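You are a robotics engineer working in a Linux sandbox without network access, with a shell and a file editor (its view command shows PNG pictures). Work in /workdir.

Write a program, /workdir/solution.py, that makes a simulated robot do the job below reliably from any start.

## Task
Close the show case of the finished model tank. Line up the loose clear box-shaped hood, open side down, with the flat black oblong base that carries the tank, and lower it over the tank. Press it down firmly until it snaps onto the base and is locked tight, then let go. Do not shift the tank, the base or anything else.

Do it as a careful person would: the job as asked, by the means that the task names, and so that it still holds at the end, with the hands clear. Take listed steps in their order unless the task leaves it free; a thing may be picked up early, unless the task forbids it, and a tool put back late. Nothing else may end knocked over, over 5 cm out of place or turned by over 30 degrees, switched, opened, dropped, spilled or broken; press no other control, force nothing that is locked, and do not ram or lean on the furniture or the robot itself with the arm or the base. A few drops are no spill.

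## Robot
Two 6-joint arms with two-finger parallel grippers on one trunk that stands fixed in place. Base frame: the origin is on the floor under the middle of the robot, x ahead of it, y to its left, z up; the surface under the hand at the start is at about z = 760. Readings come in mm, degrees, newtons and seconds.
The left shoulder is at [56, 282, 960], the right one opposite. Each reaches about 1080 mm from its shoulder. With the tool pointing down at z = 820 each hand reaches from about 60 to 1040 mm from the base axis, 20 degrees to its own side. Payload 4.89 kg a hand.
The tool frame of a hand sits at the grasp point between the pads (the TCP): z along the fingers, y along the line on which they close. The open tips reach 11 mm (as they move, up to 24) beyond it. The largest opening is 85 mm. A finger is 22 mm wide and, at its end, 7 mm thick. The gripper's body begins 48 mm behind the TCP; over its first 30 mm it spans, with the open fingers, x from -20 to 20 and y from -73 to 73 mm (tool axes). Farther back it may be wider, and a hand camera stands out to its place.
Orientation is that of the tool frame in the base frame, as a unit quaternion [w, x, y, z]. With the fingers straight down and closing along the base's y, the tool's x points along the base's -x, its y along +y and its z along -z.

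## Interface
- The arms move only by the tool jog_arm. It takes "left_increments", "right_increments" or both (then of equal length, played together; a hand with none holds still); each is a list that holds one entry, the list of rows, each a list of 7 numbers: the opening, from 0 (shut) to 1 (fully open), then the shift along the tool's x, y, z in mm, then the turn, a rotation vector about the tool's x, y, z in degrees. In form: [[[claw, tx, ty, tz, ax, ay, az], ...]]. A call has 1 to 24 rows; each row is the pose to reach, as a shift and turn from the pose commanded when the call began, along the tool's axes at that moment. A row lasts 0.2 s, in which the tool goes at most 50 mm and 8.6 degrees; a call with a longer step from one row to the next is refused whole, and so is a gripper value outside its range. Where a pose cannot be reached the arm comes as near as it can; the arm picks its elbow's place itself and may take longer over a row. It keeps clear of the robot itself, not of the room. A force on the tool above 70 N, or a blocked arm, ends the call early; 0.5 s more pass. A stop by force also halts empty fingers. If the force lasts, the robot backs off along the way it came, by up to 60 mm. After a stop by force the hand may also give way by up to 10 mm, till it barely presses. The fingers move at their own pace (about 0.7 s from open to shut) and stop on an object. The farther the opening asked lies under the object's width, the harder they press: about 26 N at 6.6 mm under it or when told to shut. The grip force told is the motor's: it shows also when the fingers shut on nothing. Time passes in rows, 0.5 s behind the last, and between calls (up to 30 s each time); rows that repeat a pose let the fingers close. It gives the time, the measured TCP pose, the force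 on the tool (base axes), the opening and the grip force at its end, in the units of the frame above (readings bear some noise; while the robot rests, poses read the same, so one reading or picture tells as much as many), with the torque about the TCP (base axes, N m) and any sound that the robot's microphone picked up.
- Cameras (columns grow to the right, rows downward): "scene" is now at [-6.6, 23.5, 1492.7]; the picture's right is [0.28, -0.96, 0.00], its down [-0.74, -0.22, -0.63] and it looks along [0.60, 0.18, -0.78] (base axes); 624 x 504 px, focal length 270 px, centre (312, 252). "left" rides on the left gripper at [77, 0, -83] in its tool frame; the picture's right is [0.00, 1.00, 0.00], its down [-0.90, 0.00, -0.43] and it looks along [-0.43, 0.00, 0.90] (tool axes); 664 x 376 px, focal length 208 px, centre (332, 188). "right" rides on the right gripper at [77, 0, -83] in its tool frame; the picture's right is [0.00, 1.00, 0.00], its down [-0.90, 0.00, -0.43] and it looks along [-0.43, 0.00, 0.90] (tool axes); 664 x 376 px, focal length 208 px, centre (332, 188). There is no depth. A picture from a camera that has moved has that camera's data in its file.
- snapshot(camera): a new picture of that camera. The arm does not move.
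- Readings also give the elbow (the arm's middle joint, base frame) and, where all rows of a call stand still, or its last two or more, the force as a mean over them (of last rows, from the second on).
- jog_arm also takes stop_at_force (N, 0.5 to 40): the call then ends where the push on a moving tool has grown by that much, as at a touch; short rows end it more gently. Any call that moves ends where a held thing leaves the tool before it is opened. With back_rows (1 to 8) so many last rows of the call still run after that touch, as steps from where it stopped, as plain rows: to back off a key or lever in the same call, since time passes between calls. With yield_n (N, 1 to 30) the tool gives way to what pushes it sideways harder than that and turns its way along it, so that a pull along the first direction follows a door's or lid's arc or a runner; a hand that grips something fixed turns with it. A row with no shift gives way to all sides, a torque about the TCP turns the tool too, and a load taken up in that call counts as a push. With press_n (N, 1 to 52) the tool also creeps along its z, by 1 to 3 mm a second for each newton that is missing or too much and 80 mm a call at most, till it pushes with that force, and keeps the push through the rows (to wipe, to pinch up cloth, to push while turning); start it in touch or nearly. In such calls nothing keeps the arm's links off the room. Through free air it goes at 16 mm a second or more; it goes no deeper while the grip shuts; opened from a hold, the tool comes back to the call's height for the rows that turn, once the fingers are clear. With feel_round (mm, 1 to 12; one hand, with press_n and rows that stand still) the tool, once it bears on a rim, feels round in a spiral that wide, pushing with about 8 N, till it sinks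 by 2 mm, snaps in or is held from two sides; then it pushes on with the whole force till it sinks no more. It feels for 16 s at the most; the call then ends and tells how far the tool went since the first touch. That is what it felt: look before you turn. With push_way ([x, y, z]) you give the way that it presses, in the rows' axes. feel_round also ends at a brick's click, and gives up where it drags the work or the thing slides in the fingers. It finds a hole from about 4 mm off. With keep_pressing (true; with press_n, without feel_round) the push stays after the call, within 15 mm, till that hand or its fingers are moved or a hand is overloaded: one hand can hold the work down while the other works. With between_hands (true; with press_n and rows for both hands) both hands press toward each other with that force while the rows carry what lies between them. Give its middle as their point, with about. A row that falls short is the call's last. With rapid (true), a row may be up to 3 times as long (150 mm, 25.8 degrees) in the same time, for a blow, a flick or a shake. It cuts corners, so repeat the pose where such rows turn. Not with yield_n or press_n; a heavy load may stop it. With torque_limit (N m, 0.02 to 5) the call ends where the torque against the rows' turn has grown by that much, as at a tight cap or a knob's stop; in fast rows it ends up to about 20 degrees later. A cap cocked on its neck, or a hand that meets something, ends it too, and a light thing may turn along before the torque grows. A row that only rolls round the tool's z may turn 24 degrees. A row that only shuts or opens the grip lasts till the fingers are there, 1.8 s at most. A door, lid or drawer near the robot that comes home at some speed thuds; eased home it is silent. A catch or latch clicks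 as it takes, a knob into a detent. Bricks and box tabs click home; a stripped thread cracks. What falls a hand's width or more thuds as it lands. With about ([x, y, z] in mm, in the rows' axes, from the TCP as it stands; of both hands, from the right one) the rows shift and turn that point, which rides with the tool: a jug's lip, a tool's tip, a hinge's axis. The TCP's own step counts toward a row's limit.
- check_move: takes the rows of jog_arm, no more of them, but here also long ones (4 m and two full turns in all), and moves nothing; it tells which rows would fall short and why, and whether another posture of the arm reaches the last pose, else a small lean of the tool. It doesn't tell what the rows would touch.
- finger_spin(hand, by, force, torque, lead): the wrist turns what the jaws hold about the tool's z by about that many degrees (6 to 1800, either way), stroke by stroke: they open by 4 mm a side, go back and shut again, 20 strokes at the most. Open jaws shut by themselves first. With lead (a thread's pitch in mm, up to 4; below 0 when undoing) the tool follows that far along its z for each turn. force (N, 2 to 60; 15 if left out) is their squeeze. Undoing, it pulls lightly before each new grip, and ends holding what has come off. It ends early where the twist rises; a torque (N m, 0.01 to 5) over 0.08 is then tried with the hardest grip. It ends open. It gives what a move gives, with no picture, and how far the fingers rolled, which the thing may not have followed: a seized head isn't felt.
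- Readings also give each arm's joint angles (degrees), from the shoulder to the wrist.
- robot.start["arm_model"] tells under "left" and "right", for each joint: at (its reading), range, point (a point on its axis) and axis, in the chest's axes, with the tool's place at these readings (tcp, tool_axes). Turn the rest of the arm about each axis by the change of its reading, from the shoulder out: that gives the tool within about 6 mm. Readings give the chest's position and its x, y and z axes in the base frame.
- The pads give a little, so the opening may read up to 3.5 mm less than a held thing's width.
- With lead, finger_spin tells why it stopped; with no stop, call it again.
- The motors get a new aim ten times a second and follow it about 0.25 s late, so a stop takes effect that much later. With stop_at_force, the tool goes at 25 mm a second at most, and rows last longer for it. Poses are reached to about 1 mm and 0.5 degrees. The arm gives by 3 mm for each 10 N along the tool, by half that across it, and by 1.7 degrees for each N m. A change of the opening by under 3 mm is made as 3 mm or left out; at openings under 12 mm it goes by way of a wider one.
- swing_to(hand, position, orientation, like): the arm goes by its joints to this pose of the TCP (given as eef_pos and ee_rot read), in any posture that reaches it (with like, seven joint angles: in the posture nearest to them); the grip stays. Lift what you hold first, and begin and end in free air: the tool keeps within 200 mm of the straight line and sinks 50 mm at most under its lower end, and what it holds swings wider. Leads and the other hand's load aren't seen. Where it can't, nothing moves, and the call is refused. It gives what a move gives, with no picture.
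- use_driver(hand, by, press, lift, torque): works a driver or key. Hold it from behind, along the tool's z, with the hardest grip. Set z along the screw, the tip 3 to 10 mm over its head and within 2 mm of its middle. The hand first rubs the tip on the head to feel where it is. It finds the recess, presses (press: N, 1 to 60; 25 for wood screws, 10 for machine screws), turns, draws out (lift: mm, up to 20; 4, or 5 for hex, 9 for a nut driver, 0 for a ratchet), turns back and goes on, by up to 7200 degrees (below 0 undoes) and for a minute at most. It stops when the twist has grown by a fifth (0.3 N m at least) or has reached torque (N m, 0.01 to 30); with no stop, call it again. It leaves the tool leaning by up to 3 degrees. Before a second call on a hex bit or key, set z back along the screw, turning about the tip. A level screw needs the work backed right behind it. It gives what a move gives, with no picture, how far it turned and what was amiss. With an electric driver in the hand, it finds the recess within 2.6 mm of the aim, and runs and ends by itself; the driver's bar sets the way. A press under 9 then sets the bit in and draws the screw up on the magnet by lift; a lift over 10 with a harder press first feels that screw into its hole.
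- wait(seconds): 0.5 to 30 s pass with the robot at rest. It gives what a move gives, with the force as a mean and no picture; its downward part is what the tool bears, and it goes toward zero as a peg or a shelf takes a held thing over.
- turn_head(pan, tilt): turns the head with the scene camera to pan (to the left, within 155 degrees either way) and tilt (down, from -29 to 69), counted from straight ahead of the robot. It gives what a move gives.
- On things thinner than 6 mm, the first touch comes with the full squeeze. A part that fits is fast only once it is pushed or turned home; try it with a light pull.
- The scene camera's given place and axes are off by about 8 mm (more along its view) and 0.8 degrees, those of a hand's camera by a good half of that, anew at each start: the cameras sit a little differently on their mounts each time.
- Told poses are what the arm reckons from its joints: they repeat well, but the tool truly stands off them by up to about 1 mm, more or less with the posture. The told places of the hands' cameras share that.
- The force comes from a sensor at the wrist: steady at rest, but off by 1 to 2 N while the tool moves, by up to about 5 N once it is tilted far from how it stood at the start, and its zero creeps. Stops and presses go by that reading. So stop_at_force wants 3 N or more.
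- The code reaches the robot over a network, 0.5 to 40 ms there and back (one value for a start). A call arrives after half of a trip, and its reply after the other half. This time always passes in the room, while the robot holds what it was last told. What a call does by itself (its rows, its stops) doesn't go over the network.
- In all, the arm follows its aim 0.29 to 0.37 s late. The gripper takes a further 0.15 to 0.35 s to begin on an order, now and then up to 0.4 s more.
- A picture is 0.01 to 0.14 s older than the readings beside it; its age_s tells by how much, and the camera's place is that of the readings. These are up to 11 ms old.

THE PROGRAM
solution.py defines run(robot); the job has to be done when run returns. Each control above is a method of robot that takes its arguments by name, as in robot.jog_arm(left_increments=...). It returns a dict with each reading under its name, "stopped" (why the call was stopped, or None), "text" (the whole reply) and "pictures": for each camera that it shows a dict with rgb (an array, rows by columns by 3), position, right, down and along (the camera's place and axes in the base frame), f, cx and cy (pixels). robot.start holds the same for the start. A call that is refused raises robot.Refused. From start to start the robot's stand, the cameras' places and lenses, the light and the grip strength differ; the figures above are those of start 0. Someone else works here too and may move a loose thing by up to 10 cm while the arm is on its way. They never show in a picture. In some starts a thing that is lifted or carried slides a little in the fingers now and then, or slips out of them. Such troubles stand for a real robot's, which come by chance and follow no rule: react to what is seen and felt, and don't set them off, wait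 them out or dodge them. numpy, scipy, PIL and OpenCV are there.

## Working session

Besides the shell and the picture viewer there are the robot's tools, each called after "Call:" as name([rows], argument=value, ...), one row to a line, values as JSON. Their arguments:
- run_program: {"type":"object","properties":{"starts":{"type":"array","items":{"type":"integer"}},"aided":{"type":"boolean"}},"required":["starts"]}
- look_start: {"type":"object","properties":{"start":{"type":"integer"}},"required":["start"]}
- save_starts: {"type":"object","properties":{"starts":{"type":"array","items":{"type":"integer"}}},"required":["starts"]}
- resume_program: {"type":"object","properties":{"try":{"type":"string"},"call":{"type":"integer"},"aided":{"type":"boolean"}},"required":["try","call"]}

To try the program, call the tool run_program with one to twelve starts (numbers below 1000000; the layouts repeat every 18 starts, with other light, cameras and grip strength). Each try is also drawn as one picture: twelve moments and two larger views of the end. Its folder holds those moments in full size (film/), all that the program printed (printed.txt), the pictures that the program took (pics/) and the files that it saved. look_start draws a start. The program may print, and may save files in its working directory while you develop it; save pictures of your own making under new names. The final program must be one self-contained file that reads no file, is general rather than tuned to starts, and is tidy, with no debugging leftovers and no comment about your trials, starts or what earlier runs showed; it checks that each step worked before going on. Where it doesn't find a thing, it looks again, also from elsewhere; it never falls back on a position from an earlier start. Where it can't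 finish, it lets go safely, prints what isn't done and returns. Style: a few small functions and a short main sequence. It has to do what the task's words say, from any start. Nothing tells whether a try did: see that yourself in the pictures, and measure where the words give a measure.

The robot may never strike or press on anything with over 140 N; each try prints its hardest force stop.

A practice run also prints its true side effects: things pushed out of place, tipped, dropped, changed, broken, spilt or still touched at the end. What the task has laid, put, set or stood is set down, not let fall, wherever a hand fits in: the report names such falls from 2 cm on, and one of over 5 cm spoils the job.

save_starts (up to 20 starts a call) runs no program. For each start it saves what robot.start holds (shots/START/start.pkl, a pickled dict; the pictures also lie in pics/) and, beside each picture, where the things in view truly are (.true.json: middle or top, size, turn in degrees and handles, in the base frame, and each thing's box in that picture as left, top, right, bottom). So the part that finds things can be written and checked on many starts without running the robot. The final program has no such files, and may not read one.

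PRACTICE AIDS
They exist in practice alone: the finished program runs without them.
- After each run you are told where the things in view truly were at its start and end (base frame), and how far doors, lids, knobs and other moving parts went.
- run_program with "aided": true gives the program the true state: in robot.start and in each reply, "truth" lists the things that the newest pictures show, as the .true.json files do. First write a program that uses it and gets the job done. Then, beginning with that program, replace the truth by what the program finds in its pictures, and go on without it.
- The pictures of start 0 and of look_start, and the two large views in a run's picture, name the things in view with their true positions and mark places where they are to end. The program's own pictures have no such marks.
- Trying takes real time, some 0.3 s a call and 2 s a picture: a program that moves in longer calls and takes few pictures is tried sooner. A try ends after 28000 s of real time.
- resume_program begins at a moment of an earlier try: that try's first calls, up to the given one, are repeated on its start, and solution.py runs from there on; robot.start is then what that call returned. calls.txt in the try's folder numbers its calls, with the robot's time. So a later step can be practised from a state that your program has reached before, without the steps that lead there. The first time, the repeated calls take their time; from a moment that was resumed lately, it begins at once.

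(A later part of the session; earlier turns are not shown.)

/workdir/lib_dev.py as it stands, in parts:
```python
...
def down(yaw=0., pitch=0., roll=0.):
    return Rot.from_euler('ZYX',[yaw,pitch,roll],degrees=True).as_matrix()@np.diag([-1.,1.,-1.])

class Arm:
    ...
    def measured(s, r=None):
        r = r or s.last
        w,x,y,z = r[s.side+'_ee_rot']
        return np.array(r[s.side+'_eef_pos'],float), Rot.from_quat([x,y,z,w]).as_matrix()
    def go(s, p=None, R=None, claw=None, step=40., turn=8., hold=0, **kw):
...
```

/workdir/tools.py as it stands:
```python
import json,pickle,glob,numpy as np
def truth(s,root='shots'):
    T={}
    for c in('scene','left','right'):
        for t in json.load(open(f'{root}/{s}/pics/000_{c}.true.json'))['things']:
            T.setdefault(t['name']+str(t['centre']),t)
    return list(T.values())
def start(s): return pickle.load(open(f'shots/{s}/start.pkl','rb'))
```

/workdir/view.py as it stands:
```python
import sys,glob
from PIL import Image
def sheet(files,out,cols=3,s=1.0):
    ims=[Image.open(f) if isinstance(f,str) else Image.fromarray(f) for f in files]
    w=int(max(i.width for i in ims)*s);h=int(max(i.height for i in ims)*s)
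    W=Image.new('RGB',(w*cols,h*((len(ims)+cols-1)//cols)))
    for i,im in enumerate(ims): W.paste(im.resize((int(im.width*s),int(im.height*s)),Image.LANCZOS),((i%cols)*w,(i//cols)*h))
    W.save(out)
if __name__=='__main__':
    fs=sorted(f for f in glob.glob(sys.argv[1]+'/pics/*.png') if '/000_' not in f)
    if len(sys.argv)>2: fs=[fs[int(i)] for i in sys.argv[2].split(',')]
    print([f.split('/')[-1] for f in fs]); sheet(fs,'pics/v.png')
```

```bash
cd /workdir; head -22 runs/003_start0/printed.txt | cut -c1-220; python3 view.py runs/003_start0
```

```text
above [719.2, -50.5, 851.5] [-0.001, 0.0, 1.0, 0.0] [-1.0, 0.5, -0.2] [-0.06, -0.13, 0.01] 85.0 0.0 {'stopped': None, 'time': 4.6}
    [('show case', [880.0, 80.0, 766.0], 90.0, 0), ('show case hood', [720.0, -50.0, 786.0], 90.0, 0), ('finished model tank', [865.0, 80.0, 783.0], 90.0, 0)]
down [719.7, -50.3, 797.2] [-0.001, 0.0, 1.0, 0.0] [-0.7, 0.0, 0.1] [0.0, -0.1, 0.01] 85.0 0.0 {'stopped': None, 'time': 7.5}
    [('show case', [880.0, 80.0, 766.0], 90.0, 0), ('show case hood', [720.0, -50.0, 786.0], 90.0, 0), ('finished model tank', [865.0, 80.0, 783.0], 90.0, 0)]
shut [719.7, -50.4, 797.4] [0.0, 0.0, 1.0, 0.0] [-0.2, -0.6, 1.3] [-0.08, -0.24, -0.04] 78.8 25.5 {'stopped': None, 'time': 9.5}
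    [('show case', [880.0, 80.0, 766.0], 90.0, 0), ('show case hood', [720.0, -50.0, 786.0], 90.0, 0), ('finished model tank', [865.0, 80.0, 783.0], 90.0, 0)]
lift [719.7, -50.3, 881.5] [-0.001, 0.0, 1.0, 0.0] [0.1, -0.1, -0.5] [0.01, 0.02, 0.01] 78.8 25.2 {'stopped': None, 'time': 11.4}
    [('show case', [880.0, 80.0, 766.0], 90.0, 0), ('show case hood', [720.0, -50.0, 870.0], 90.0, 0), ('finished model tank', [865.0, 80.0, 783.0], 90.0, 0)]
over [879.3, 80.1, 881.3] [-0.001, 0.0, 1.0, 0.0] [-0.5, 0.3, -1.3] [-0.04, -0.1, 0.01] 78.8 25.9 {'stopped': None, 'time': 13.9}
    [('show case', [880.0, 80.0, 766.0], 90.0, 0), ('show case hood', [880.0, 80.0, 870.0], 90.0, 0), ('finished model tank', [865.0, 80.0, 783.0], 90.0, 0)]
low [879.7, 80.3, 815.5] [-0.001, 0.0, 1.0, 0.0] [-0.6, -0.3, 0.1] [0.05, -0.08, 0.01] 78.8 25.0 {'stopped': None, 'time': 16.2}
    [('show case', [880.0, 80.0, 766.0], 90.0, 0), ('show case hood', [880.0, 81.0, 804.0], 90.0, 0), ('finished model tank', [865.0, 80.0, 783.0], 90.0, 0)]
touch [879.3, 80.2, 809.5] [0.0, 0.0, 1.0, -0.001] [-0.8, -0.1, 1.3] [0.0, -0.13, 0.01] 78.8 26.0 {'stopped': "stopped in row 9 (left hand): the force on the tool changed by as much as was asked; the commanded pose now l
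    [('show case', [880.0, 80.0, 766.0], 90.0, 0), ('show case hood', [880.0, 81.0, 798.0], 90.0, 0), ('finished model tank', [865.0, 80.0, 783.0], 90.0, 0)]
wait [879.4, 80.2, 809.5] [0.0, 0.0, 1.0, -0.001] [-0.5, -0.2, 0.4] [0.02, -0.14, 0.01] 78.8 25.6 {'stopped': None, 'time': 19.8}
press5 [879.5, 80.2, 809.4] [0.0, 0.0, 1.0, -0.001] [-1.6, -0.1, 4.4] [0.02, -0.1, 0.0] 78.8 25.7 {'stopped': None, 'time': 21.6}
press10 [880.1, 80.5, 808.8] [0.0, 0.0, 1.0, -0.005] [-2.5, 0.6, 8.9] [-0.22, 0.01, -0.02] 78.8 25.5 {'stopped': None, 'time': 23.5}
press15 [879.9, 80.1, 805.5] [0.0, 0.0, 1.0, -0.002] [-0.1, -0.4, 6.9] [0.19, -0.06, -0.03] 78.8 25.7 {'stopped': None, 'time': 25.4, 'heard': 'snap'}
press20 [880.2, 79.8, 805.3] [0.003, 0.0, 1.0, 0.0] [-2.5, 0.8, 18.6] [0.2, 0.02, 0.0] 78.8 25.6 {'stopped': None, 'time': 27.3}
press25 [881.1, 79.7, 801.4] [0.004, 0.0, 1.0, -0.002] [-3.2, 0.3, 21.2] [0.0, -0.14, 0.0] 78.8 25.6 {'stopped': None, 'time': 29.1}
press30 [881.7, 79.7, 790.1] [0.005, 0.0, 1.0, -0.001] [-0.6, 0.4, 22.2] [0.06, -0.04, 0.01] 78.8 25.2 {'stopped': None, 'time': 31.0}
press35 [881.7, 79.3, 788.1] [0.006, 0.0, 1.0, -0.002] [-3.0, 1.3, 33.8] [0.05, 0.14, 0.01] 78.8 25.8 {'stopped': None, 'time': 32.9}
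['003_left.png', '006_left.png', '008_left.png', '010_left.png', '013_left.png', '015_left.png', '017_left.png', '029_left.png', '031_left.png', '034_left.png']
```

View /workdir/pics/v.png

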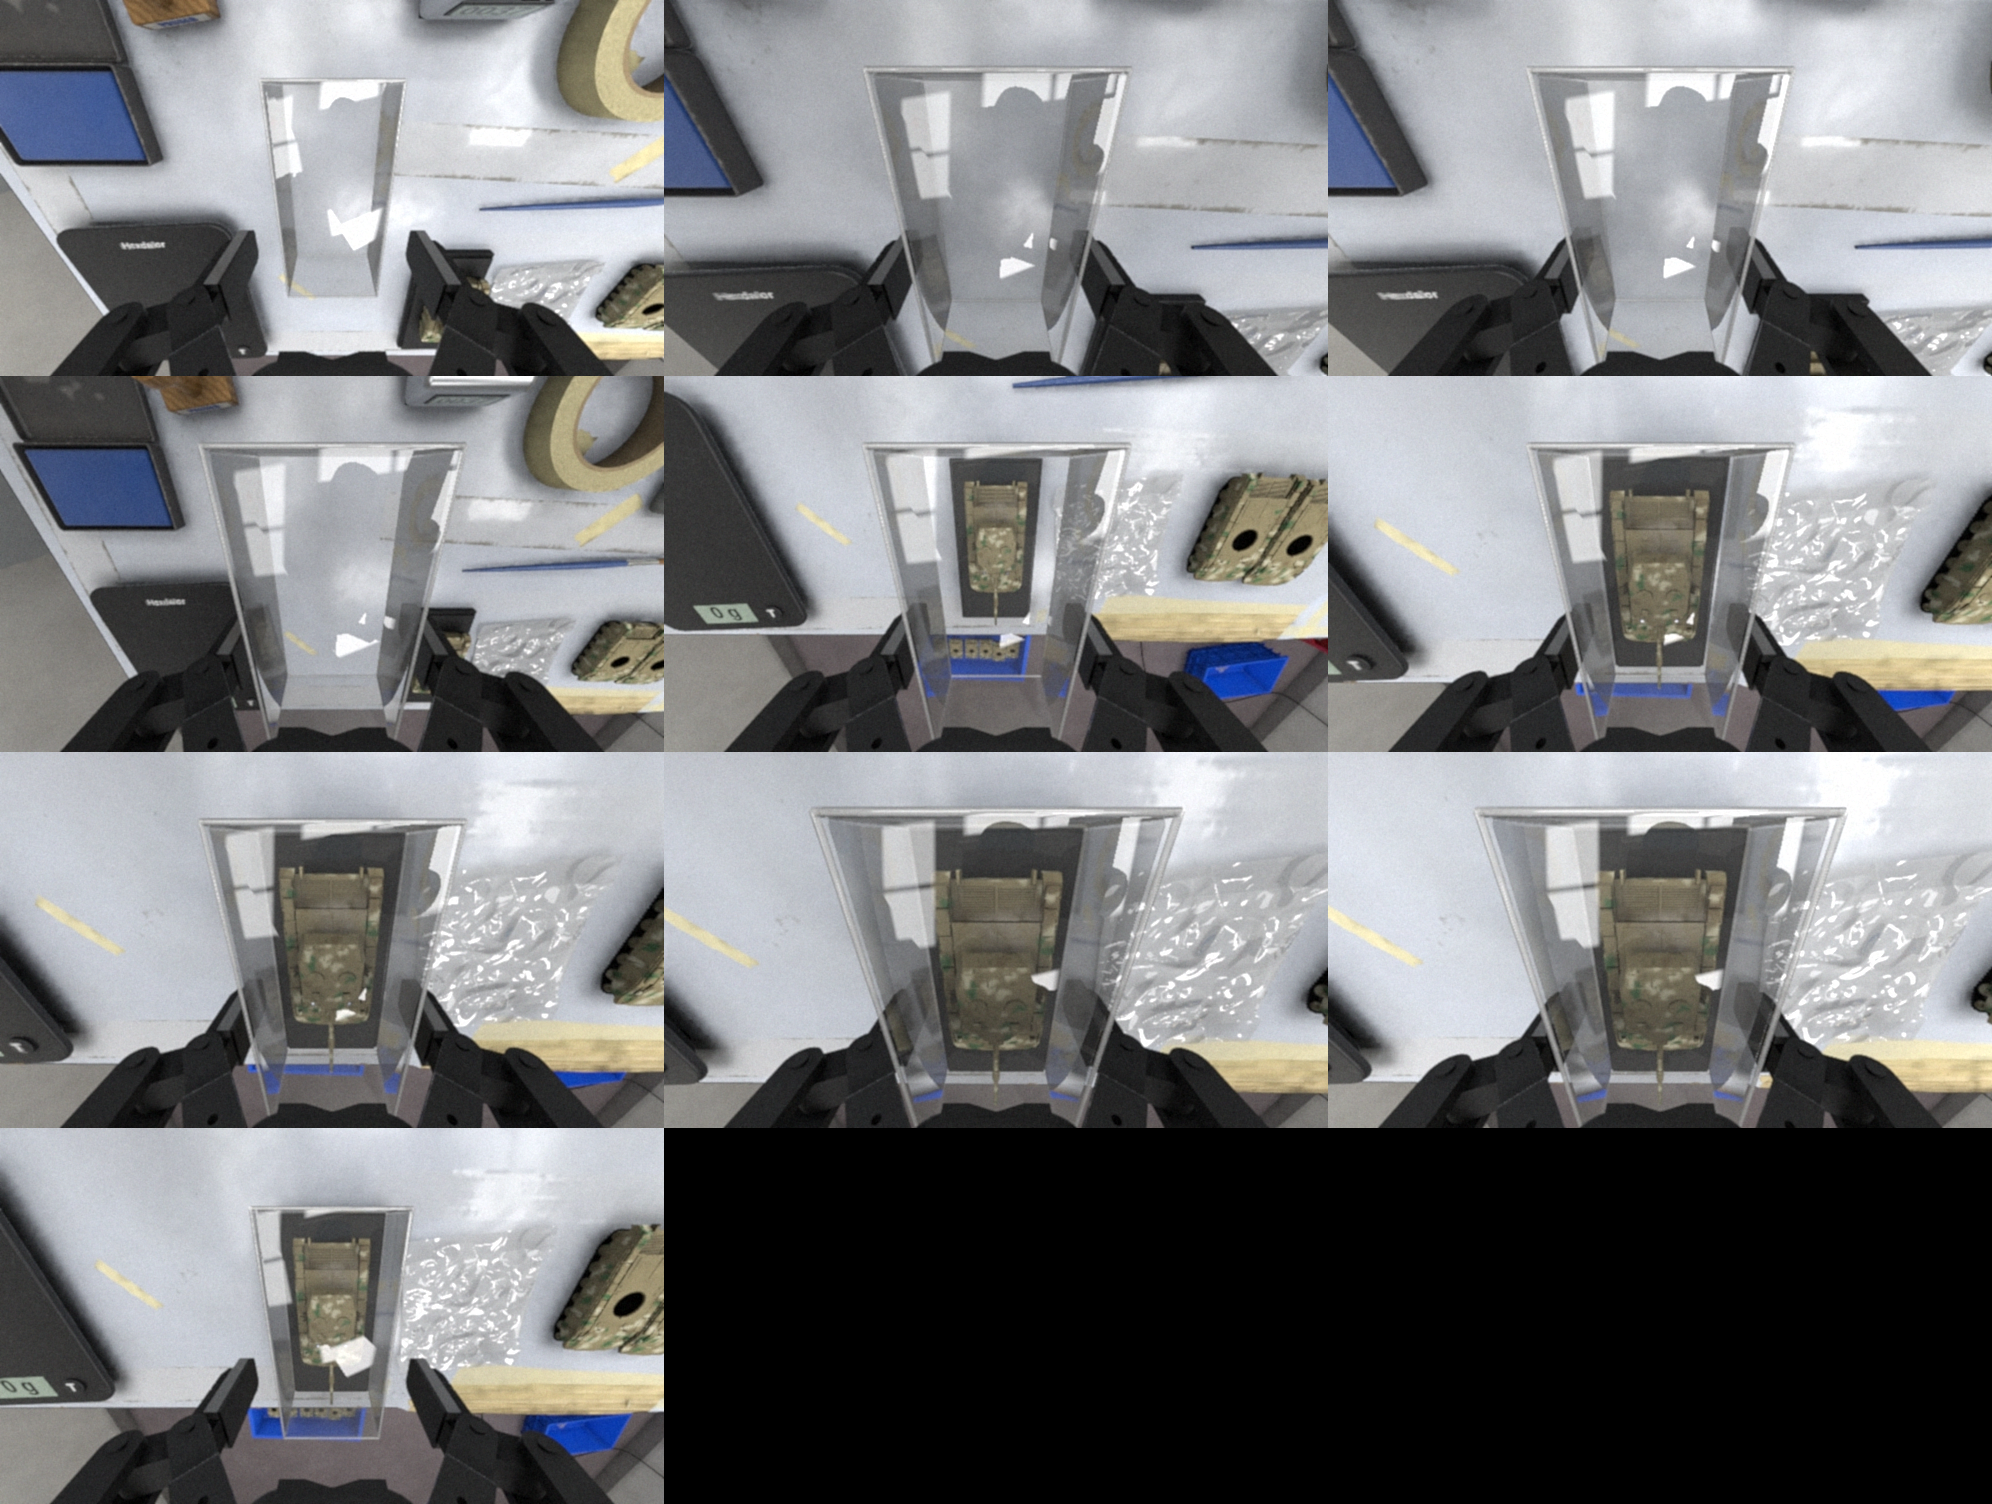

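```bash
cd /workdir; python3 - <<'E'
from tools import *
offs=[(1,0,0),(2,0,0),(3,0,0),(0,1,0),(0,2,0),(0,3,0),(0,0,1),(0,0,2),(-1.5,-1.5,0),(-4,0,0),(0,0,0),(0,0,0)]
tab={round(start(s)['left_eef_pos'][0]+start(s)['left_eef_pos'][1]):o for s,o in zip(range(1,13),offs)}
assert len(tab)==12
src=open('lib_dev.py').read()+f"\nTAB={tab}\n"+'''
def run(robot):
    a=Arm(robot,'left'); o=Arm(robot,'right')
    k=a.p[0]+a.p[1]; off=TAB[min(TAB,key=lambda q:abs(q-k))] if min(abs(q-k) for q in TAB)<1.1 else (0,0,0)
    print('OFF',off)
    log=[]; T={}
    def say(n,r):
        print(n,r['left_eef_pos'],r['left_ft_force'],r['left_ft_torque'],r['left_gripper_width'],r['left_finger_force'],(r['stopped'] or '')[:30],r.get('heard',''))
    def shot(tag):
        r=robot.snapshot(camera='left'); r['last']=a.last; r['tag']=tag; log.append(r)
        for t in r['truth']:
            if t['name'] in('show case','show case hood'):
                v=(t['centre'],t['yaw'],t['tilt'])
                if T.get(t['name'])!=v: print('   ',tag,t['name'],v)
                T[t['name']]=v
    def at(n,dz,dx=0):
        c,y,_=T[n]; y=(y-90+90)%180-90
        return np.array(c)+[dx*math.cos(math.radians(y)),dx*math.sin(math.radians(y)),dz],y
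    H,B='show case hood','show case'
    o.go([480,-450,1080])
    a.go([600,30,1080],down(0,15),hold=1); shot('survey')
    a.go([680,130,1020],down(0,5),hold=1); shot('survey')
    p,y=at(B,150,-40); a.go(p,down(y),hold=1); shot('base')
    p,y=at(B,90,-10); a.go(p,down(y+45),hold=1); shot('base')
    p,y=at(B,90,-10); a.go(p,down(y-45),hold=1); shot('base')
    p,y=at(H,120); a.go(p,down(y),hold=1); shot('hood')
    p,y=at(H,55); a.go(p,down(y),hold=1); shot('hood')
    p,y=at(H,45); a.go(p,down(y),hold=1); shot('hood')
    p,y=at(H,8); say('down',a.go(p,down(y),stop_at_force=6))
    say('shut',a.go(claw=0.8,hold=3)); shot('grip')
    g=a.measured()[0]-at(H,0)[0]
    say('lift',a.go(a.p+[0,0,65],hold=1)); shot('lift')
    p,y=at(B,85+g[2]); say('over',a.go(p,down(y),step=25,hold=1)); shot('over')
    p,y=at(B,38+g[2]); p=p+[off[0]+g[0],off[1]+g[1],0]
    a.go(p,down(y+off[2]),step=15,hold=1)
    e=p-a.measured()[0]; say('low',a.go(a.p+e,hold=1)); shot('low')
    say('touch',a.go(a.p-[0,0,12],step=1,stop_at_force=4))
    for f in (8,12,16,20):
        r=a.go(hold=5,press_n=f); say('press%d'%f,r)
        a.p[2]=a.measured()[0][2]
        if r.get('heard'): break
    shot('pressed')
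    a.go(claw=1,hold=3); a.go(a.p+[0,0,70],hold=1); shot('end')
    pickle.dump(log,open('log.pkl','wb'))
'''
open('solution.py','w').write(src)
E
```

```text
Traceback (most recent call last):
  File "<stdin>", line 4, in <module>
AssertionError
```

Call:
run_program(starts=[1,2,3,4,5,6,7,8,9,10,11,12], aided=true)

```text
start 1: the program ran to its end; ended at 40 s after 28 calls; force stops 0; side effects: none; picture: runs/004_start1/film.png
truly, at the start (base frame, mm): show case middle [780.0, 80.0, 766.0], turned 90.0 degrees; model tank hull middle [759.0, 310.0, 771.0], turned 88.0 degrees; model tank hull middle [764.0, 364.0, 771.0], turned 87.0 degrees; dusting brush middle [638.0, 205.0, 765.0], turned 94.0 degrees; ink pad middle [525.0, -250.0, 768.0], turned 90.0 degrees; bench scale middle [765.0, -225.0, 769.0], turned 93.0 degrees; nearly empty bag of model parts middle [775.0, 196.0, 765.0]; model tank hull middle [754.0, 499.0, 771.0], turned 85.0 degrees; inspection stamp middle [490.0, -150.0, 794.0], turned 98.0 degrees; grey turret tray middle [515.0, 335.0, 768.0], turned 90.0 degrees; show case hood middle [620.0, -50.0, 786.0], turned 90.0 degrees; model turret middle [515.0, 336.0, 773.0], turned 92.0 degrees; model turret middle [515.0, 388.0, 773.0], turned 92.0 degrees; model turret middle [515.0, 283.0, 773.0], turned 91.0 degrees; foil snippet middle [684.0, 542.0, 760.0], its own corners [[692.0, 533.0, 760.0], [694.0, 549.0, 760.0], [676.0, 551.0, 760.0], [674.0, 535.0, 760.0]], 100% lying open; foil offcut middle [642.0, 548.0, 760.0], its own corners [[670.0, 509.0, 760.0], [661.0, 593.0, 760.0], [617.0, 589.0, 760.0], [615.0, 503.0, 760.0]], 100% lying open
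truly, at the end (base frame, mm): show case middle [780.0, 80.0, 766.0], turned 90.0 degrees; model turret middle [795.0, 80.0, 796.0], turned 90.0 degrees; finished model tank middle [765.0, 80.0, 783.0], turned 90.0 degrees; nearly empty bag of model parts middle [775.0, 196.0, 765.0]; bench scale tare button middle [848.0, -166.0, 779.0], slid to -0.0 (shut 0.0, open 2.0); model tank hull middle [759.0, 310.0, 771.0], turned 88.0 degrees; show case hood middle [620.0, -50.0, 786.0], turned 90.0 degrees; dusting brush middle [638.0, 205.0, 765.0], turned 94.0 degrees; ink pad middle [525.0, -250.0, 768.0], turned 90.0 degrees; model tank hull middle [764.0, 364.0, 771.0], turned 87.0 degrees; bench scale middle [765.0, -225.0, 769.0], turned 93.0 degrees; inspection stamp middle [490.0, -150.0, 794.0], turned 98.0 degrees; masking tape middle [505.0, 165.0, 772.0], turned 110.0 degrees; zero button middle [468.0, 60.0, 807.0], slid to -0.0 (shut 0.0, open 4.0); tally counter middle [473.0, 40.0, 782.0], turned 90.0 degrees; count button middle [468.0, 25.0, 807.0], slid to -0.0 (shut 0.0, open 5.0)
truly, parts that move: bench scale tare button slides from 0 (shut) to 2 (open) mm: -0 at the start, -0 to -0 on the way, -0 at the end; count button slides from 0 (shut) to 5 (open) mm: -0 at the start, -0 to -0 on the way, -0 at the end; zero button slides from 0 (shut) to 4 (open) mm: -0 at the start, -0 to -0 on the way, -0 at the end
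manded pose is now the measured one', 'time': 29.5, 'stopped in row 6 (left hand)': 'the held thing left the tool; the commanded pose is now the measured one'}
press25 [882.1, 78.0, 777.7] [0.006, 0.002, 1.0, -0.001] [-3.3, 1.0, 24.9] [0.07, 0.27, -0.03] 66.0 9.9 {'stopped': None, 'time': 32.0}
press30 [882.1, 77.9, 776.5] [0.006, 0.002, 1.0, -0.003] [-5.2, 1.0, 28.7] [-0.06, 0.31, -0.01] 69.1 11.6 {'stopped': None, 'time': 34.6}
press35 [883.4, 74.4, 773.9] [0.006, 0.002, 1.0, -0.011] [-1.4, -0.7, 1.7] [0.01, -0.11, 0.02] 70.4 0.2 {'stopped': 'stopped in row 6 (left hand): the held thing left the tool; the commanded pose is now the measured one', 'time': 36.5, 'stopped in row 6 (left hand)': 'the held thing left the tool; the commanded pose is now the measured one'}
time: 36.5
left_eef_pos: [883.4, 74.4, 773.9]
left_ee_rot: [0.006, 0.002, 1.0, -0.011]
left_ft_force: [-1.4, -0.7, 1.7]
left_mean force: [-5.44, 0.16, 30.73]
left_ft_torque: [0.01, -0.11, 0.02]
left_gripper_width: 70.4
left_finger_force: 0.2
left_joint angles: [13.8, 69.4, 0.0, 34.7, 105.1, 88.9, 13.6]
left_elbow: [444.8, 318.0, 1109.1]
right_eef_pos: [599.7, -349.8, 1050.2]
right_ee_rot: [0.0, 0.0, 1.0, -0.001]
right_ft_force: [-0.2, 0.4, 0.1]
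right_mean force: [0.31, 0.47, -0.15]
right_ft_torque: [-0.07, -0.03, 0.01]
right_gripper_width: 85.2
right_finger_force: 0.1
right_joint angles: [-6.8, 6.3, 0.0, 97.0, 103.3, 90.1, -6.8]
right_elbow: [107.0, -419.1, 1382.0]
left joints allow a turn about the tool's z of: [180.0, -160.0]
chest position: [-0.2, -0.3, 960.1]
chest axes: [[1.0, 0.0, 0.0002], [0.0, 1.0, 0.0], [-0.0002, 0.0, 1.0]]
head pan, tilt: [-18.6, 49.9]
stopped in row 6 (left hand): the held thing left the tool; the commanded pose is now the measured one
    [('show case', [780.0, 80.0, 766.0], 90.0, 0), ('finished model tank', [765.0, 80.0, 783.0], 90.0, 0), ('show case hood', [620.0, -50.0, 786.0], 90.0, 0)]
open [883.8, 74.4, 775.1] [0.007, 0.002, 1.0, -0.011] [-0.2, 0.3, 0.2] [-0.05, -0.04, -0.01] 85.2 0.0 {'stopped': None, 'time': 38.2}
    [('show case', [780.0, 80.0, 766.0], 90.0, 0), ('finished model tank', [765.0, 80.0, 783.0], 90.0, 0), ('show case hood', [620.0, -50.0, 786.0], 90.0, 0)]
up [883.3, 74.7, 855.0] [0.007, 0.002, 1.0, -0.011] [-0.2, 0.1, -0.8] [-0.01, -0.04, -0.01] 85.2 0.0 {'stopped': None, 'time': 39.5}
    [('show case', [780.0, 80.0, 766.0], 90.0, 0), ('finished model tank', [765.0, 80.0, 783.0], 90.0, 0), ('show case hood', [620.0, -50.0, 786.0], 90.0, 0)]

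start 2: the program ran to its end; ended at 42 s after 28 calls; force stops 0; side effects: none; picture: runs/004_start2/film.png
truly, at the start (base frame, mm): show case middle [780.0, 130.0, 766.0], turned 90.0 degrees; model turret middle [515.0, 333.0, 773.0], turned 91.0 degrees; model turret middle [515.0, 386.0, 773.0], turned 92.0 degrees; inspection stamp middle [490.0, -100.0, 794.0], turned 98.0 degrees; ink pad middle [525.0, -200.0, 768.0], turned 90.0 degrees; show case hood middle [620.0, 0.0, 786.0], turned 90.0 degrees; grey turret tray middle [515.0, 385.0, 768.0], turned 90.0 degrees; model turret middle [515.0, 438.0, 773.0], turned 92.0 degrees; masking tape middle [505.0, 215.0, 772.0], turned 110.0 degrees; dusting brush middle [638.0, 255.0, 765.0], turned 94.0 degrees; bench scale middle [765.0, -175.0, 769.0], turned 93.0 degrees; zero button middle [468.0, 110.0, 807.0], slid to -0.0 (shut 0.0, open 4.0); count button middle [468.0, 75.0, 807.0], slid to -0.0 (shut 0.0, open 5.0); tally counter middle [473.0, 90.0, 782.0], turned 90.0 degrees; model tank hull middle [759.0, 360.0, 771.0], turned 88.0 degrees; bench scale tare button middle [848.0, -116.0, 779.0], slid to -0.0 (shut 0.0, open 2.0)
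truly, at the end (base frame, mm): show case middle [780.0, 130.0, 766.0], turned 90.0 degrees; model turret middle [795.0, 130.0, 796.0], turned 90.0 degrees; finished model tank middle [765.0, 130.0, 783.0], turned 90.0 degrees; bench scale tare button middle [848.0, -116.0, 779.0], slid to -0.0 (shut 0.0, open 2.0); nearly empty bag of model parts middle [775.0, 246.0, 765.0]; show case hood middle [620.0, 0.0, 786.0], turned 90.0 degrees; bench scale middle [765.0, -175.0, 769.0], turned 93.0 degrees; model tank hull middle [759.0, 360.0, 771.0], turned 88.0 degrees; dusting brush middle [638.0, 255.0, 765.0], turned 94.0 degrees; ink pad middle [525.0, -200.0, 768.0], turned 90.0 degrees; inspection stamp middle [490.0, -100.0, 794.0], turned 98.0 degrees; masking tape middle [505.0, 215.0, 772.0], turned 110.0 degrees; tally counter middle [473.0, 90.0, 782.0], turned 90.0 degrees; count button middle [468.0, 75.0, 807.0], slid to -0.0 (shut 0.0, open 5.0); zero button middle [468.0, 110.0, 807.0], slid to -0.0 (shut 0.0, open 4.0)
truly, parts that move: zero button slides from 0 (shut) to 4 (open) mm: -0 at the start, -0 to -0 on the way, -0 at the end; count button slides from 0 (shut) to 5 (open) mm: -0 at the start, -0 to -0 on the way, -0 at the end; bench scale tare button slides from 0 (shut) to 2 (open) mm: -0 at the start, -0 to -0 on the way, -0 at the end
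 0.001] [0.5, 0.3, 0.3] [-0.07, 0.08, 0.02] 68.4 0.0 {'stopped': None, 'time': 23.9}
press10 [880.9, 79.0, 777.1] [0.001, 0.0, 1.0, 0.001] [-2.3, -0.4, 14.1] [-0.03, 0.22, -0.02] 65.5 4.8 {'stopped': None, 'time': 26.7}
press15 [880.9, 79.1, 777.1] [0.001, 0.0, 1.0, 0.001] [-2.2, -0.2, 15.6] [-0.04, 0.32, -0.01] 65.5 5.4 {'stopped': None, 'time': 28.6}
press20 [880.9, 79.2, 777.0] [0.001, 0.0, 1.0, 0.0] [-3.8, 0.1, 19.3] [-0.04, 0.29, -0.03] 65.9 7.0 {'stopped': None, 'time': 30.5}
press25 [880.9, 79.1, 776.7] [0.002, 0.0, 1.0, 0.0] [-5.7, 1.3, 25.8] [-0.09, 0.34, -0.04] 66.9 8.8 {'stopped': None, 'time': 32.4}
press30 [881.6, 79.7, 775.6] [0.003, 0.0, 1.0, -0.002] [-3.2, 2.3, 26.9] [0.0, 0.34, -0.02] 69.2 11.2 {'stopped': None, 'time': 35.0}
press35 [882.0, 78.8, 773.5] [0.004, 0.0, 1.0, -0.002] [-6.1, 1.1, 41.0] [-0.12, 0.41, 0.0] 72.4 20.9 {'stopped': None, 'time': 37.6}
time: 37.6
left_eef_pos: [882.0, 78.8, 773.5]
left_ee_rot: [0.004, 0.0, 1.0, -0.002]
left_ft_force: [-6.1, 1.1, 41.0]
left_mean force: [-4.51, 1.21, 34.0]
left_ft_torque: [-0.12, 0.41, 0.0]
left_gripper_width: 72.4
left_finger_force: 20.9
left_joint angles: [13.8, 69.6, 0.0, 34.4, 104.4, 89.8, 13.8]
left_elbow: [445.0, 318.0, 1108.1]
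right_eef_pos: [598.7, -350.0, 1050.8]
right_ee_rot: [0.001, 0.0, 1.0, 0.0]
right_ft_force: [-0.2, -1.1, -0.6]
right_mean force: [-0.06, -0.64, -0.51]
right_ft_torque: [0.16, -0.04, 0.01]
right_gripper_width: 85.1
right_finger_force: 0.2
right_joint angles: [-6.9, 6.2, 0.0, 97.1, 103.3, 90.0, -6.9]
right_elbow: [106.8, -419.0, 1382.1]
left joints allow a turn about the tool's z of: [180.0, -160.0]
chest position: [-1.1, 0.0, 959.9]
chest axes: [[1.0, 0.0, 0.0013], [0.0, 1.0, 0.0001], [-0.0013, -0.0001, 1.0]]
head pan, tilt: [21.7, 45.5]
    [('show case', [780.0, 130.0, 766.0], 90.0, 0), ('finished model tank', [765.0, 130.0, 783.0], 90.0, 0), ('show case hood', [620.0, 0.0, 786.0], 90.0, 0)]
open [882.2, 79.0, 775.4] [0.001, 0.0, 1.0, -0.003] [0.7, 0.3, 0.1] [-0.04, 0.11, 0.01] 85.1 0.1 {'stopped': None, 'time': 40.4}
    [('show case', [780.0, 130.0, 766.0], 90.0, 0), ('finished model tank', [765.0, 130.0, 783.0], 90.0, 0), ('show case hood', [620.0, 0.0, 786.0], 90.0, 0)]
up [880.8, 79.4, 828.8] [0.001, 0.0, 1.0, -0.003] [0.8, 0.7, 0.3] [-0.11, 0.12, -0.02] 85.1 0.0 {'stopped': None, 'time': 41.7}
    [('show case', [780.0, 130.0, 766.0], 90.0, 0), ('finished model tank', [765.0, 130.0, 783.0], 90.0, 0), ('show case hood', [620.0, 0.0, 786.0], 90.0, 0)]

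start 3: the program ran to its end; ended at 37 s after 28 calls; force stops 0; side effects: none; picture: runs/004_start3/film.png
truly, at the start (base frame, mm): show case middle [830.0, 80.0, 766.0], turned 90.0 degrees; model turret middle [565.0, 283.0, 773.0], turned 91.0 degrees; masking tape middle [555.0, 165.0, 772.0], turned 110.0 degrees; model turret middle [565.0, 336.0, 773.0], turned 92.0 degrees; dusting brush middle [688.0, 205.0, 765.0], turned 94.0 degrees; grey turret tray middle [565.0, 335.0, 768.0], turned 90.0 degrees; model turret middle [565.0, 388.0, 773.0], turned 92.0 degrees; zero button middle [518.0, 60.0, 807.0], slid to -0.0 (shut 0.0, open 4.0); inspection stamp middle [540.0, -150.0, 794.0], turned 98.0 degrees; count button middle [518.0, 25.0, 807.0], slid to -0.0 (shut 0.0, open 5.0); tally counter middle [523.0, 40.0, 782.0], turned 90.0 degrees; model tank hull middle [809.0, 310.0, 771.0], turned 88.0 degrees; ink pad middle [575.0, -250.0, 768.0], turned 90.0 degrees; show case hood middle [670.0, -50.0, 786.0], turned 90.0 degrees; nearly empty bag of model parts middle [825.0, 196.0, 765.0]; model tank hull middle [814.0, 364.0, 771.0], turned 87.0 degrees
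truly, at the end (base frame, mm): show case middle [832.0, 80.0, 766.0], turned 90.0 degrees; show case hood middle [832.0, 80.0, 794.0], turned 90.0 degrees; model turret middle [847.0, 79.0, 796.0], turned 89.0 degrees; finished model tank middle [817.0, 79.0, 783.0], turned 89.0 degrees; nearly empty bag of model parts middle [825.0, 196.0, 765.0]; dusting brush middle [688.0, 205.0, 765.0], turned 94.0 degrees; model tank hull middle [809.0, 310.0, 771.0], turned 88.0 degrees; bench scale tare button middle [898.0, -166.0, 779.0], slid to -0.0 (shut 0.0, open 2.0); ink pad middle [575.0, -250.0, 768.0], turned 90.0 degrees; model tank hull middle [814.0, 364.0, 771.0], turned 87.0 degrees; bench scale middle [815.0, -225.0, 769.0], turned 93.0 degrees; inspection stamp middle [540.0, -150.0, 794.0], turned 98.0 degrees; masking tape middle [555.0, 165.0, 772.0], turned 110.0 degrees; zero button middle [518.0, 60.0, 807.0], slid to -0.0 (shut 0.0, open 4.0); tally counter middle [523.0, 40.0, 782.0], turned 90.0 degrees; count button middle [518.0, 25.0, 807.0], slid to -0.0 (shut 0.0, open 5.0)
truly, parts that move: zero button slides from 0 (shut) to 4 (open) mm: -0 at the start, -0 to -0 on the way, -0 at the end; count button slides from 0 (shut) to 5 (open) mm: -0 at the start, -0 to -0 on the way, -0 at the end; bench scale tare button slides from 0 (shut) to 2 (open) mm: -0 at the start, -0 to -0 on the way, -0 at the end
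] 78.8 30.7 {'stopped': None, 'time': 21.2}
press10 [879.9, 80.1, 810.3] [-0.004, 0.002, 1.0, -0.002] [0.7, -0.2, 8.1] [-0.05, 0.33, -0.02] 78.8 30.0 {'stopped': None, 'time': 23.1}
press15 [880.6, 80.0, 809.3] [-0.003, 0.003, 1.0, -0.008] [-2.3, 1.3, 13.7] [-0.5, 0.32, -0.13] 78.8 30.4 {'stopped': None, 'time': 24.9}
press20 [880.6, 79.5, 805.6] [0.001, 0.002, 1.0, 0.0] [-3.7, 1.2, 16.1] [0.05, 0.09, -0.02] 78.8 30.6 {'stopped': None, 'time': 26.8, 'heard': 'snap'}
press25 [880.9, 79.4, 805.4] [0.003, 0.003, 1.0, -0.001] [-2.5, 1.0, 23.8] [0.03, 0.09, -0.03] 78.8 30.9 {'stopped': None, 'time': 28.6}
press30 [882.0, 79.2, 801.3] [0.005, 0.002, 1.0, -0.001] [-3.1, 1.4, 26.2] [0.02, 0.02, -0.01] 78.8 30.7 {'stopped': None, 'time': 30.4}
press35 [882.4, 79.3, 789.6] [0.005, 0.002, 1.0, -0.002] [-1.0, 0.9, 25.5] [0.02, -0.02, -0.06] 78.8 30.5 {'stopped': None, 'time': 32.3}
time: 32.3
left_eef_pos: [882.4, 79.3, 789.6]
left_ee_rot: [0.005, 0.002, 1.0, -0.002]
left_ft_force: [-1.0, 0.9, 25.5]
left_mean force: [-0.85, 0.74, 25.87]
left_ft_torque: [0.02, -0.02, -0.06]
left_gripper_width: 78.8
left_finger_force: 30.5
left_joint angles: [13.8, 68.5, 0.0, 34.1, 103.3, 90.0, 13.6]
left_elbow: [442.0, 319.0, 1115.7]
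right_eef_pos: [599.3, -350.3, 1050.5]
right_ee_rot: [0.0, 0.002, 1.0, 0.001]
right_ft_force: [0.1, 0.1, 0.0]
right_mean force: [0.23, -0.01, -0.02]
right_ft_torque: [-0.03, 0.01, 0.0]
right_gripper_width: 85.2
right_finger_force: 0.0
right_joint angles: [-6.9, 6.3, 0.0, 97.1, 103.3, 89.9, -6.7]
right_elbow: [106.9, -419.0, 1382.1]
left joints allow a turn about the tool's z of: [180.0, -160.0]
chest position: [-0.8, -0.2, 959.8]
chest axes: [[1.0, 0.0, 0.0008], [0.0, 1.0, 0.0001], [-0.0008, -0.0001, 1.0]]
head pan, tilt: [-9.9, 42.1]
    [('show case', [831.0, 80.0, 766.0], 90.0, 0), ('show case hood', [831.0, 80.0, 794.0], 90.0, 0), ('finished model tank', [816.0, 79.0, 783.0], 89.0, 0)]
open [883.3, 78.9, 789.9] [0.006, 0.002, 1.0, -0.002] [0.1, 0.0, 0.3] [-0.01, -0.02, -0.04] 85.2 0.0 {'stopped': None, 'time': 35.0}
    [('show case', [832.0, 80.0, 766.0], 90.0, 0), ('show case hood', [832.0, 80.0, 794.0], 90.0, 0), ('finished model tank', [817.0, 79.0, 783.0], 89.0, 0)]
up [880.8, 79.7, 854.5] [0.003, 0.002, 1.0, -0.001] [0.0, 0.1, -0.3] [0.0, 0.0, -0.03] 85.2 0.2 {'stopped': None, 'time': 36.5}
    [('show case', [832.0, 80.0, 766.0], 90.0, 0), ('show case hood', [832.0, 80.0, 794.0], 90.0, 0), ('finished model tank', [817.0, 79.0, 783.0], 89.0, 0)]

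start 4: the program ran to its end; ended at 37 s after 28 calls; force stops 0; side effects: none; picture: runs/004_start4/film.png
truly, at the start (base frame, mm): show case middle [880.0, 80.0, 766.0], turned 90.0 degrees; ink pad middle [625.0, -250.0, 768.0], turned 90.0 degrees; inspection stamp middle [590.0, -150.0, 794.0], turned 98.0 degrees; show case hood middle [720.0, -50.0, 786.0], turned 90.0 degrees; model turret middle [615.0, 336.0, 773.0], turned 92.0 degrees; model turret middle [615.0, 388.0, 773.0], turned 92.0 degrees; model turret middle [615.0, 283.0, 773.0], turned 91.0 degrees; bench scale middle [865.0, -225.0, 769.0], turned 93.0 degrees; grey turret tray middle [615.0, 335.0, 768.0], turned 90.0 degrees; count button middle [568.0, 25.0, 807.0], slid to -0.0 (shut 0.0, open 5.0); masking tape middle [605.0, 165.0, 772.0], turned 110.0 degrees; dusting brush middle [738.0, 205.0, 765.0], turned 94.0 degrees; tally counter middle [573.0, 40.0, 782.0], turned 90.0 degrees; zero button middle [568.0, 60.0, 807.0], slid to -0.0 (shut 0.0, open 4.0); bench scale tare button middle [948.0, -166.0, 779.0], slid to -0.0 (shut 0.0, open 2.0); model tank hull middle [859.0, 310.0, 771.0], turned 88.0 degrees
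truly, at the end (base frame, mm): show case middle [882.0, 80.0, 766.0], turned 90.0 degrees; show case hood middle [882.0, 80.0, 794.0], turned 90.0 degrees; model turret middle [897.0, 80.0, 796.0], turned 90.0 degrees; finished model tank middle [867.0, 80.0, 783.0], turned 90.0 degrees; nearly empty bag of model parts middle [875.0, 196.0, 765.0]; dusting brush middle [738.0, 205.0, 765.0], turned 94.0 degrees; model tank hull middle [859.0, 310.0, 771.0], turned 88.0 degrees; bench scale tare button middle [948.0, -166.0, 779.0], slid to -0.0 (shut 0.0, open 2.0); model tank hull middle [864.0, 364.0, 771.0], turned 87.0 degrees; masking tape middle [605.0, 165.0, 772.0], turned 110.0 degrees; ink pad middle [625.0, -250.0, 768.0], turned 90.0 degrees; zero button middle [568.0, 60.0, 807.0], slid to -0.0 (shut 0.0, open 4.0); bench scale middle [865.0, -225.0, 769.0], turned 93.0 degrees; tally counter middle [573.0, 40.0, 782.0], turned 90.0 degrees; count button middle [568.0, 25.0, 807.0], slid to -0.0 (shut 0.0, open 5.0); inspection stamp middle [590.0, -150.0, 794.0], turned 98.0 degrees
truly, parts that move: count button slides from 0 (shut) to 5 (open) mm: -0 at the start, -0 to -0 on the way, -0 at the end; zero button slides from 0 (shut) to 4 (open) mm: -0 at the start, -0 to -0 on the way, -0 at the end; bench scale tare button slides from 0 (shut) to 2 (open) mm: -0 at the start, -0 to -0 on the way, -0 at the end
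9.1] [0.0, 0.0, 1.0, -0.002] [-0.2, 0.1, 4.3] [-0.1, 0.08, 0.01] 78.8 39.5 {'stopped': None, 'time': 21.9}
press10 [880.1, 80.4, 805.6] [0.0, 0.0, 1.0, 0.001] [-0.3, 0.4, 2.7] [0.05, 0.06, 0.03] 78.8 39.8 {'stopped': None, 'time': 23.8, 'heard': 'snap'}
press15 [880.3, 80.3, 805.5] [0.0, 0.0, 1.0, 0.001] [-1.8, 0.4, 14.2] [0.13, 0.25, 0.01] 78.8 39.8 {'stopped': None, 'time': 25.7}
press20 [880.6, 80.1, 805.5] [0.0, 0.0, 1.0, 0.001] [-2.4, 0.9, 19.5] [0.11, 0.34, 0.02] 78.8 40.2 {'stopped': None, 'time': 27.6}
press25 [880.6, 80.1, 805.4] [0.001, 0.0, 1.0, 0.0] [-0.4, 0.4, 23.8] [0.14, 0.43, 0.01] 78.8 39.7 {'stopped': None, 'time': 29.5}
press30 [880.8, 80.0, 805.3] [0.002, 0.0, 1.0, 0.0] [-1.6, 0.9, 29.1] [0.14, 0.43, 0.01] 78.8 40.4 {'stopped': None, 'time': 31.4}
press35 [881.3, 79.9, 805.3] [0.004, 0.0, 1.0, 0.0] [-3.8, 1.5, 33.9] [0.13, 0.29, 0.01] 78.8 40.4 {'stopped': None, 'time': 33.4}
time: 33.4
left_eef_pos: [881.3, 79.9, 805.3]
left_ee_rot: [0.004, 0.0, 1.0, 0.0]
left_ft_force: [-3.8, 1.5, 33.9]
left_mean force: [-4.07, 1.74, 33.22]
left_ft_torque: [0.13, 0.29, 0.01]
left_gripper_width: 78.8
left_finger_force: 40.4
left_joint angles: [13.9, 67.7, 0.0, 33.5, 101.6, 90.1, 13.9]
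left_elbow: [440.0, 319.0, 1121.0]
right_eef_pos: [599.0, -349.8, 1050.9]
right_ee_rot: [0.001, 0.0, 1.0, 0.0]
right_ft_force: [0.2, -0.5, 0.0]
right_mean force: [0.2, -0.35, -0.1]
right_ft_torque: [0.06, 0.03, 0.0]
right_gripper_width: 85.1
right_finger_force: 0.1
right_joint angles: [-6.8, 6.3, 0.0, 97.0, 103.3, 90.0, -6.8]
right_elbow: [106.8, -418.8, 1382.0]
left joints allow a turn about the tool's z of: [180.0, -160.0]
chest position: [-0.8, -0.1, 960.1]
chest axes: [[1.0, 0.0, 0.0011], [0.0, 1.0, 0.0], [-0.0011, 0.0, 1.0]]
head pan, tilt: [-8.3, 51.3]
    [('show case', [882.0, 80.0, 766.0], 90.0, 0), ('show case hood', [882.0, 80.0, 794.0], 90.0, 0), ('finished model tank', [867.0, 80.0, 783.0], 90.0, 0)]
open [882.1, 79.5, 805.4] [0.005, 0.0, 1.0, 0.0] [0.2, -0.5, 0.4] [0.07, 0.04, 0.01] 85.1 0.1 {'stopped': None, 'time': 36.1}
    [('show case', [882.0, 80.0, 766.0], 90.0, 0), ('show case hood', [882.0, 80.0, 794.0], 90.0, 0), ('finished model tank', [867.0, 80.0, 783.0], 90.0, 0)]
up [880.5, 79.6, 865.1] [0.0, 0.0, 1.0, 0.001] [-0.1, -0.4, -0.1] [0.07, 0.01, -0.02] 85.1 0.1 {'stopped': None, 'time': 37.4}
    [('show case', [882.0, 80.0, 766.0], 90.0, 0), ('show case hood', [882.0, 80.0, 794.0], 90.0, 0), ('finished model tank', [867.0, 80.0, 783.0], 90.0, 0)]

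start 5: the program ran to its end; ended at 39 s after 28 calls; force stops 0; side effects: none; picture: runs/004_start5/film.png
truly, at the start (base frame, mm): show case middle [780.0, 80.0, 766.0], turned 90.0 degrees; dusting brush middle [638.0, 205.0, 765.0], turned 94.0 degrees; ink pad middle [525.0, -250.0, 768.0], turned 90.0 degrees; model tank hull middle [759.0, 310.0, 771.0], turned 88.0 degrees; inspection stamp middle [490.0, -150.0, 794.0], turned 98.0 degrees; model turret middle [515.0, 283.0, 773.0], turned 91.0 degrees; grey turret tray middle [515.0, 335.0, 768.0], turned 90.0 degrees; model turret middle [515.0, 336.0, 773.0], turned 92.0 degrees; model tank hull middle [764.0, 364.0, 771.0], turned 87.0 degrees; model turret middle [515.0, 388.0, 773.0], turned 92.0 degrees; masking tape middle [505.0, 165.0, 772.0], turned 110.0 degrees; nearly empty bag of model parts middle [775.0, 196.0, 765.0]; show case hood middle [620.0, -50.0, 786.0], turned 90.0 degrees; model turret middle [795.0, 80.0, 796.0], turned 90.0 degrees; finished model tank middle [765.0, 80.0, 783.0], turned 90.0 degrees; zero button middle [468.0, 60.0, 807.0], slid to -0.0 (shut 0.0, open 4.0)
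truly, at the end (base frame, mm): show case middle [780.0, 80.0, 766.0], turned 90.0 degrees; model turret middle [795.0, 80.0, 796.0], turned 90.0 degrees; finished model tank middle [765.0, 80.0, 783.0], turned 90.0 degrees; nearly empty bag of model parts middle [775.0, 196.0, 765.0]; model tank hull middle [759.0, 310.0, 771.0], turned 88.0 degrees; dusting brush middle [638.0, 205.0, 765.0], turned 94.0 degrees; show case hood middle [620.0, -50.0, 786.0], turned 90.0 degrees; ink pad middle [525.0, -250.0, 768.0], turned 90.0 degrees; model tank hull middle [764.0, 364.0, 771.0], turned 87.0 degrees; bench scale middle [765.0, -225.0, 769.0], turned 93.0 degrees; inspection stamp middle [490.0, -150.0, 794.0], turned 98.0 degrees; masking tape middle [505.0, 165.0, 772.0], turned 110.0 degrees; tally counter middle [473.0, 40.0, 782.0], turned 90.0 degrees; zero button middle [468.0, 60.0, 807.0], slid to -0.0 (shut 0.0, open 4.0); count button middle [468.0, 25.0, 807.0], slid to -0.0 (shut 0.0, open 5.0); model turret middle [515.0, 283.0, 773.0], turned 91.0 degrees
truly, parts that move: zero button slides from 0 (shut) to 4 (open) mm: -0 at the start, -0 to -0 on the way, -0 at the end; bench scale tare button slides from 0 (shut) to 2 (open) mm: -0 at the start, -0 to -0 on the way, -0 at the end; count button slides from 0 (shut) to 5 (open) mm: -0 at the start, -0 to -0 on the way, -0 at the end
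3, 0.2, -0.2] [-0.03, -0.08, 0.0] 68.3 0.1 {'stopped': None, 'time': 22.5}
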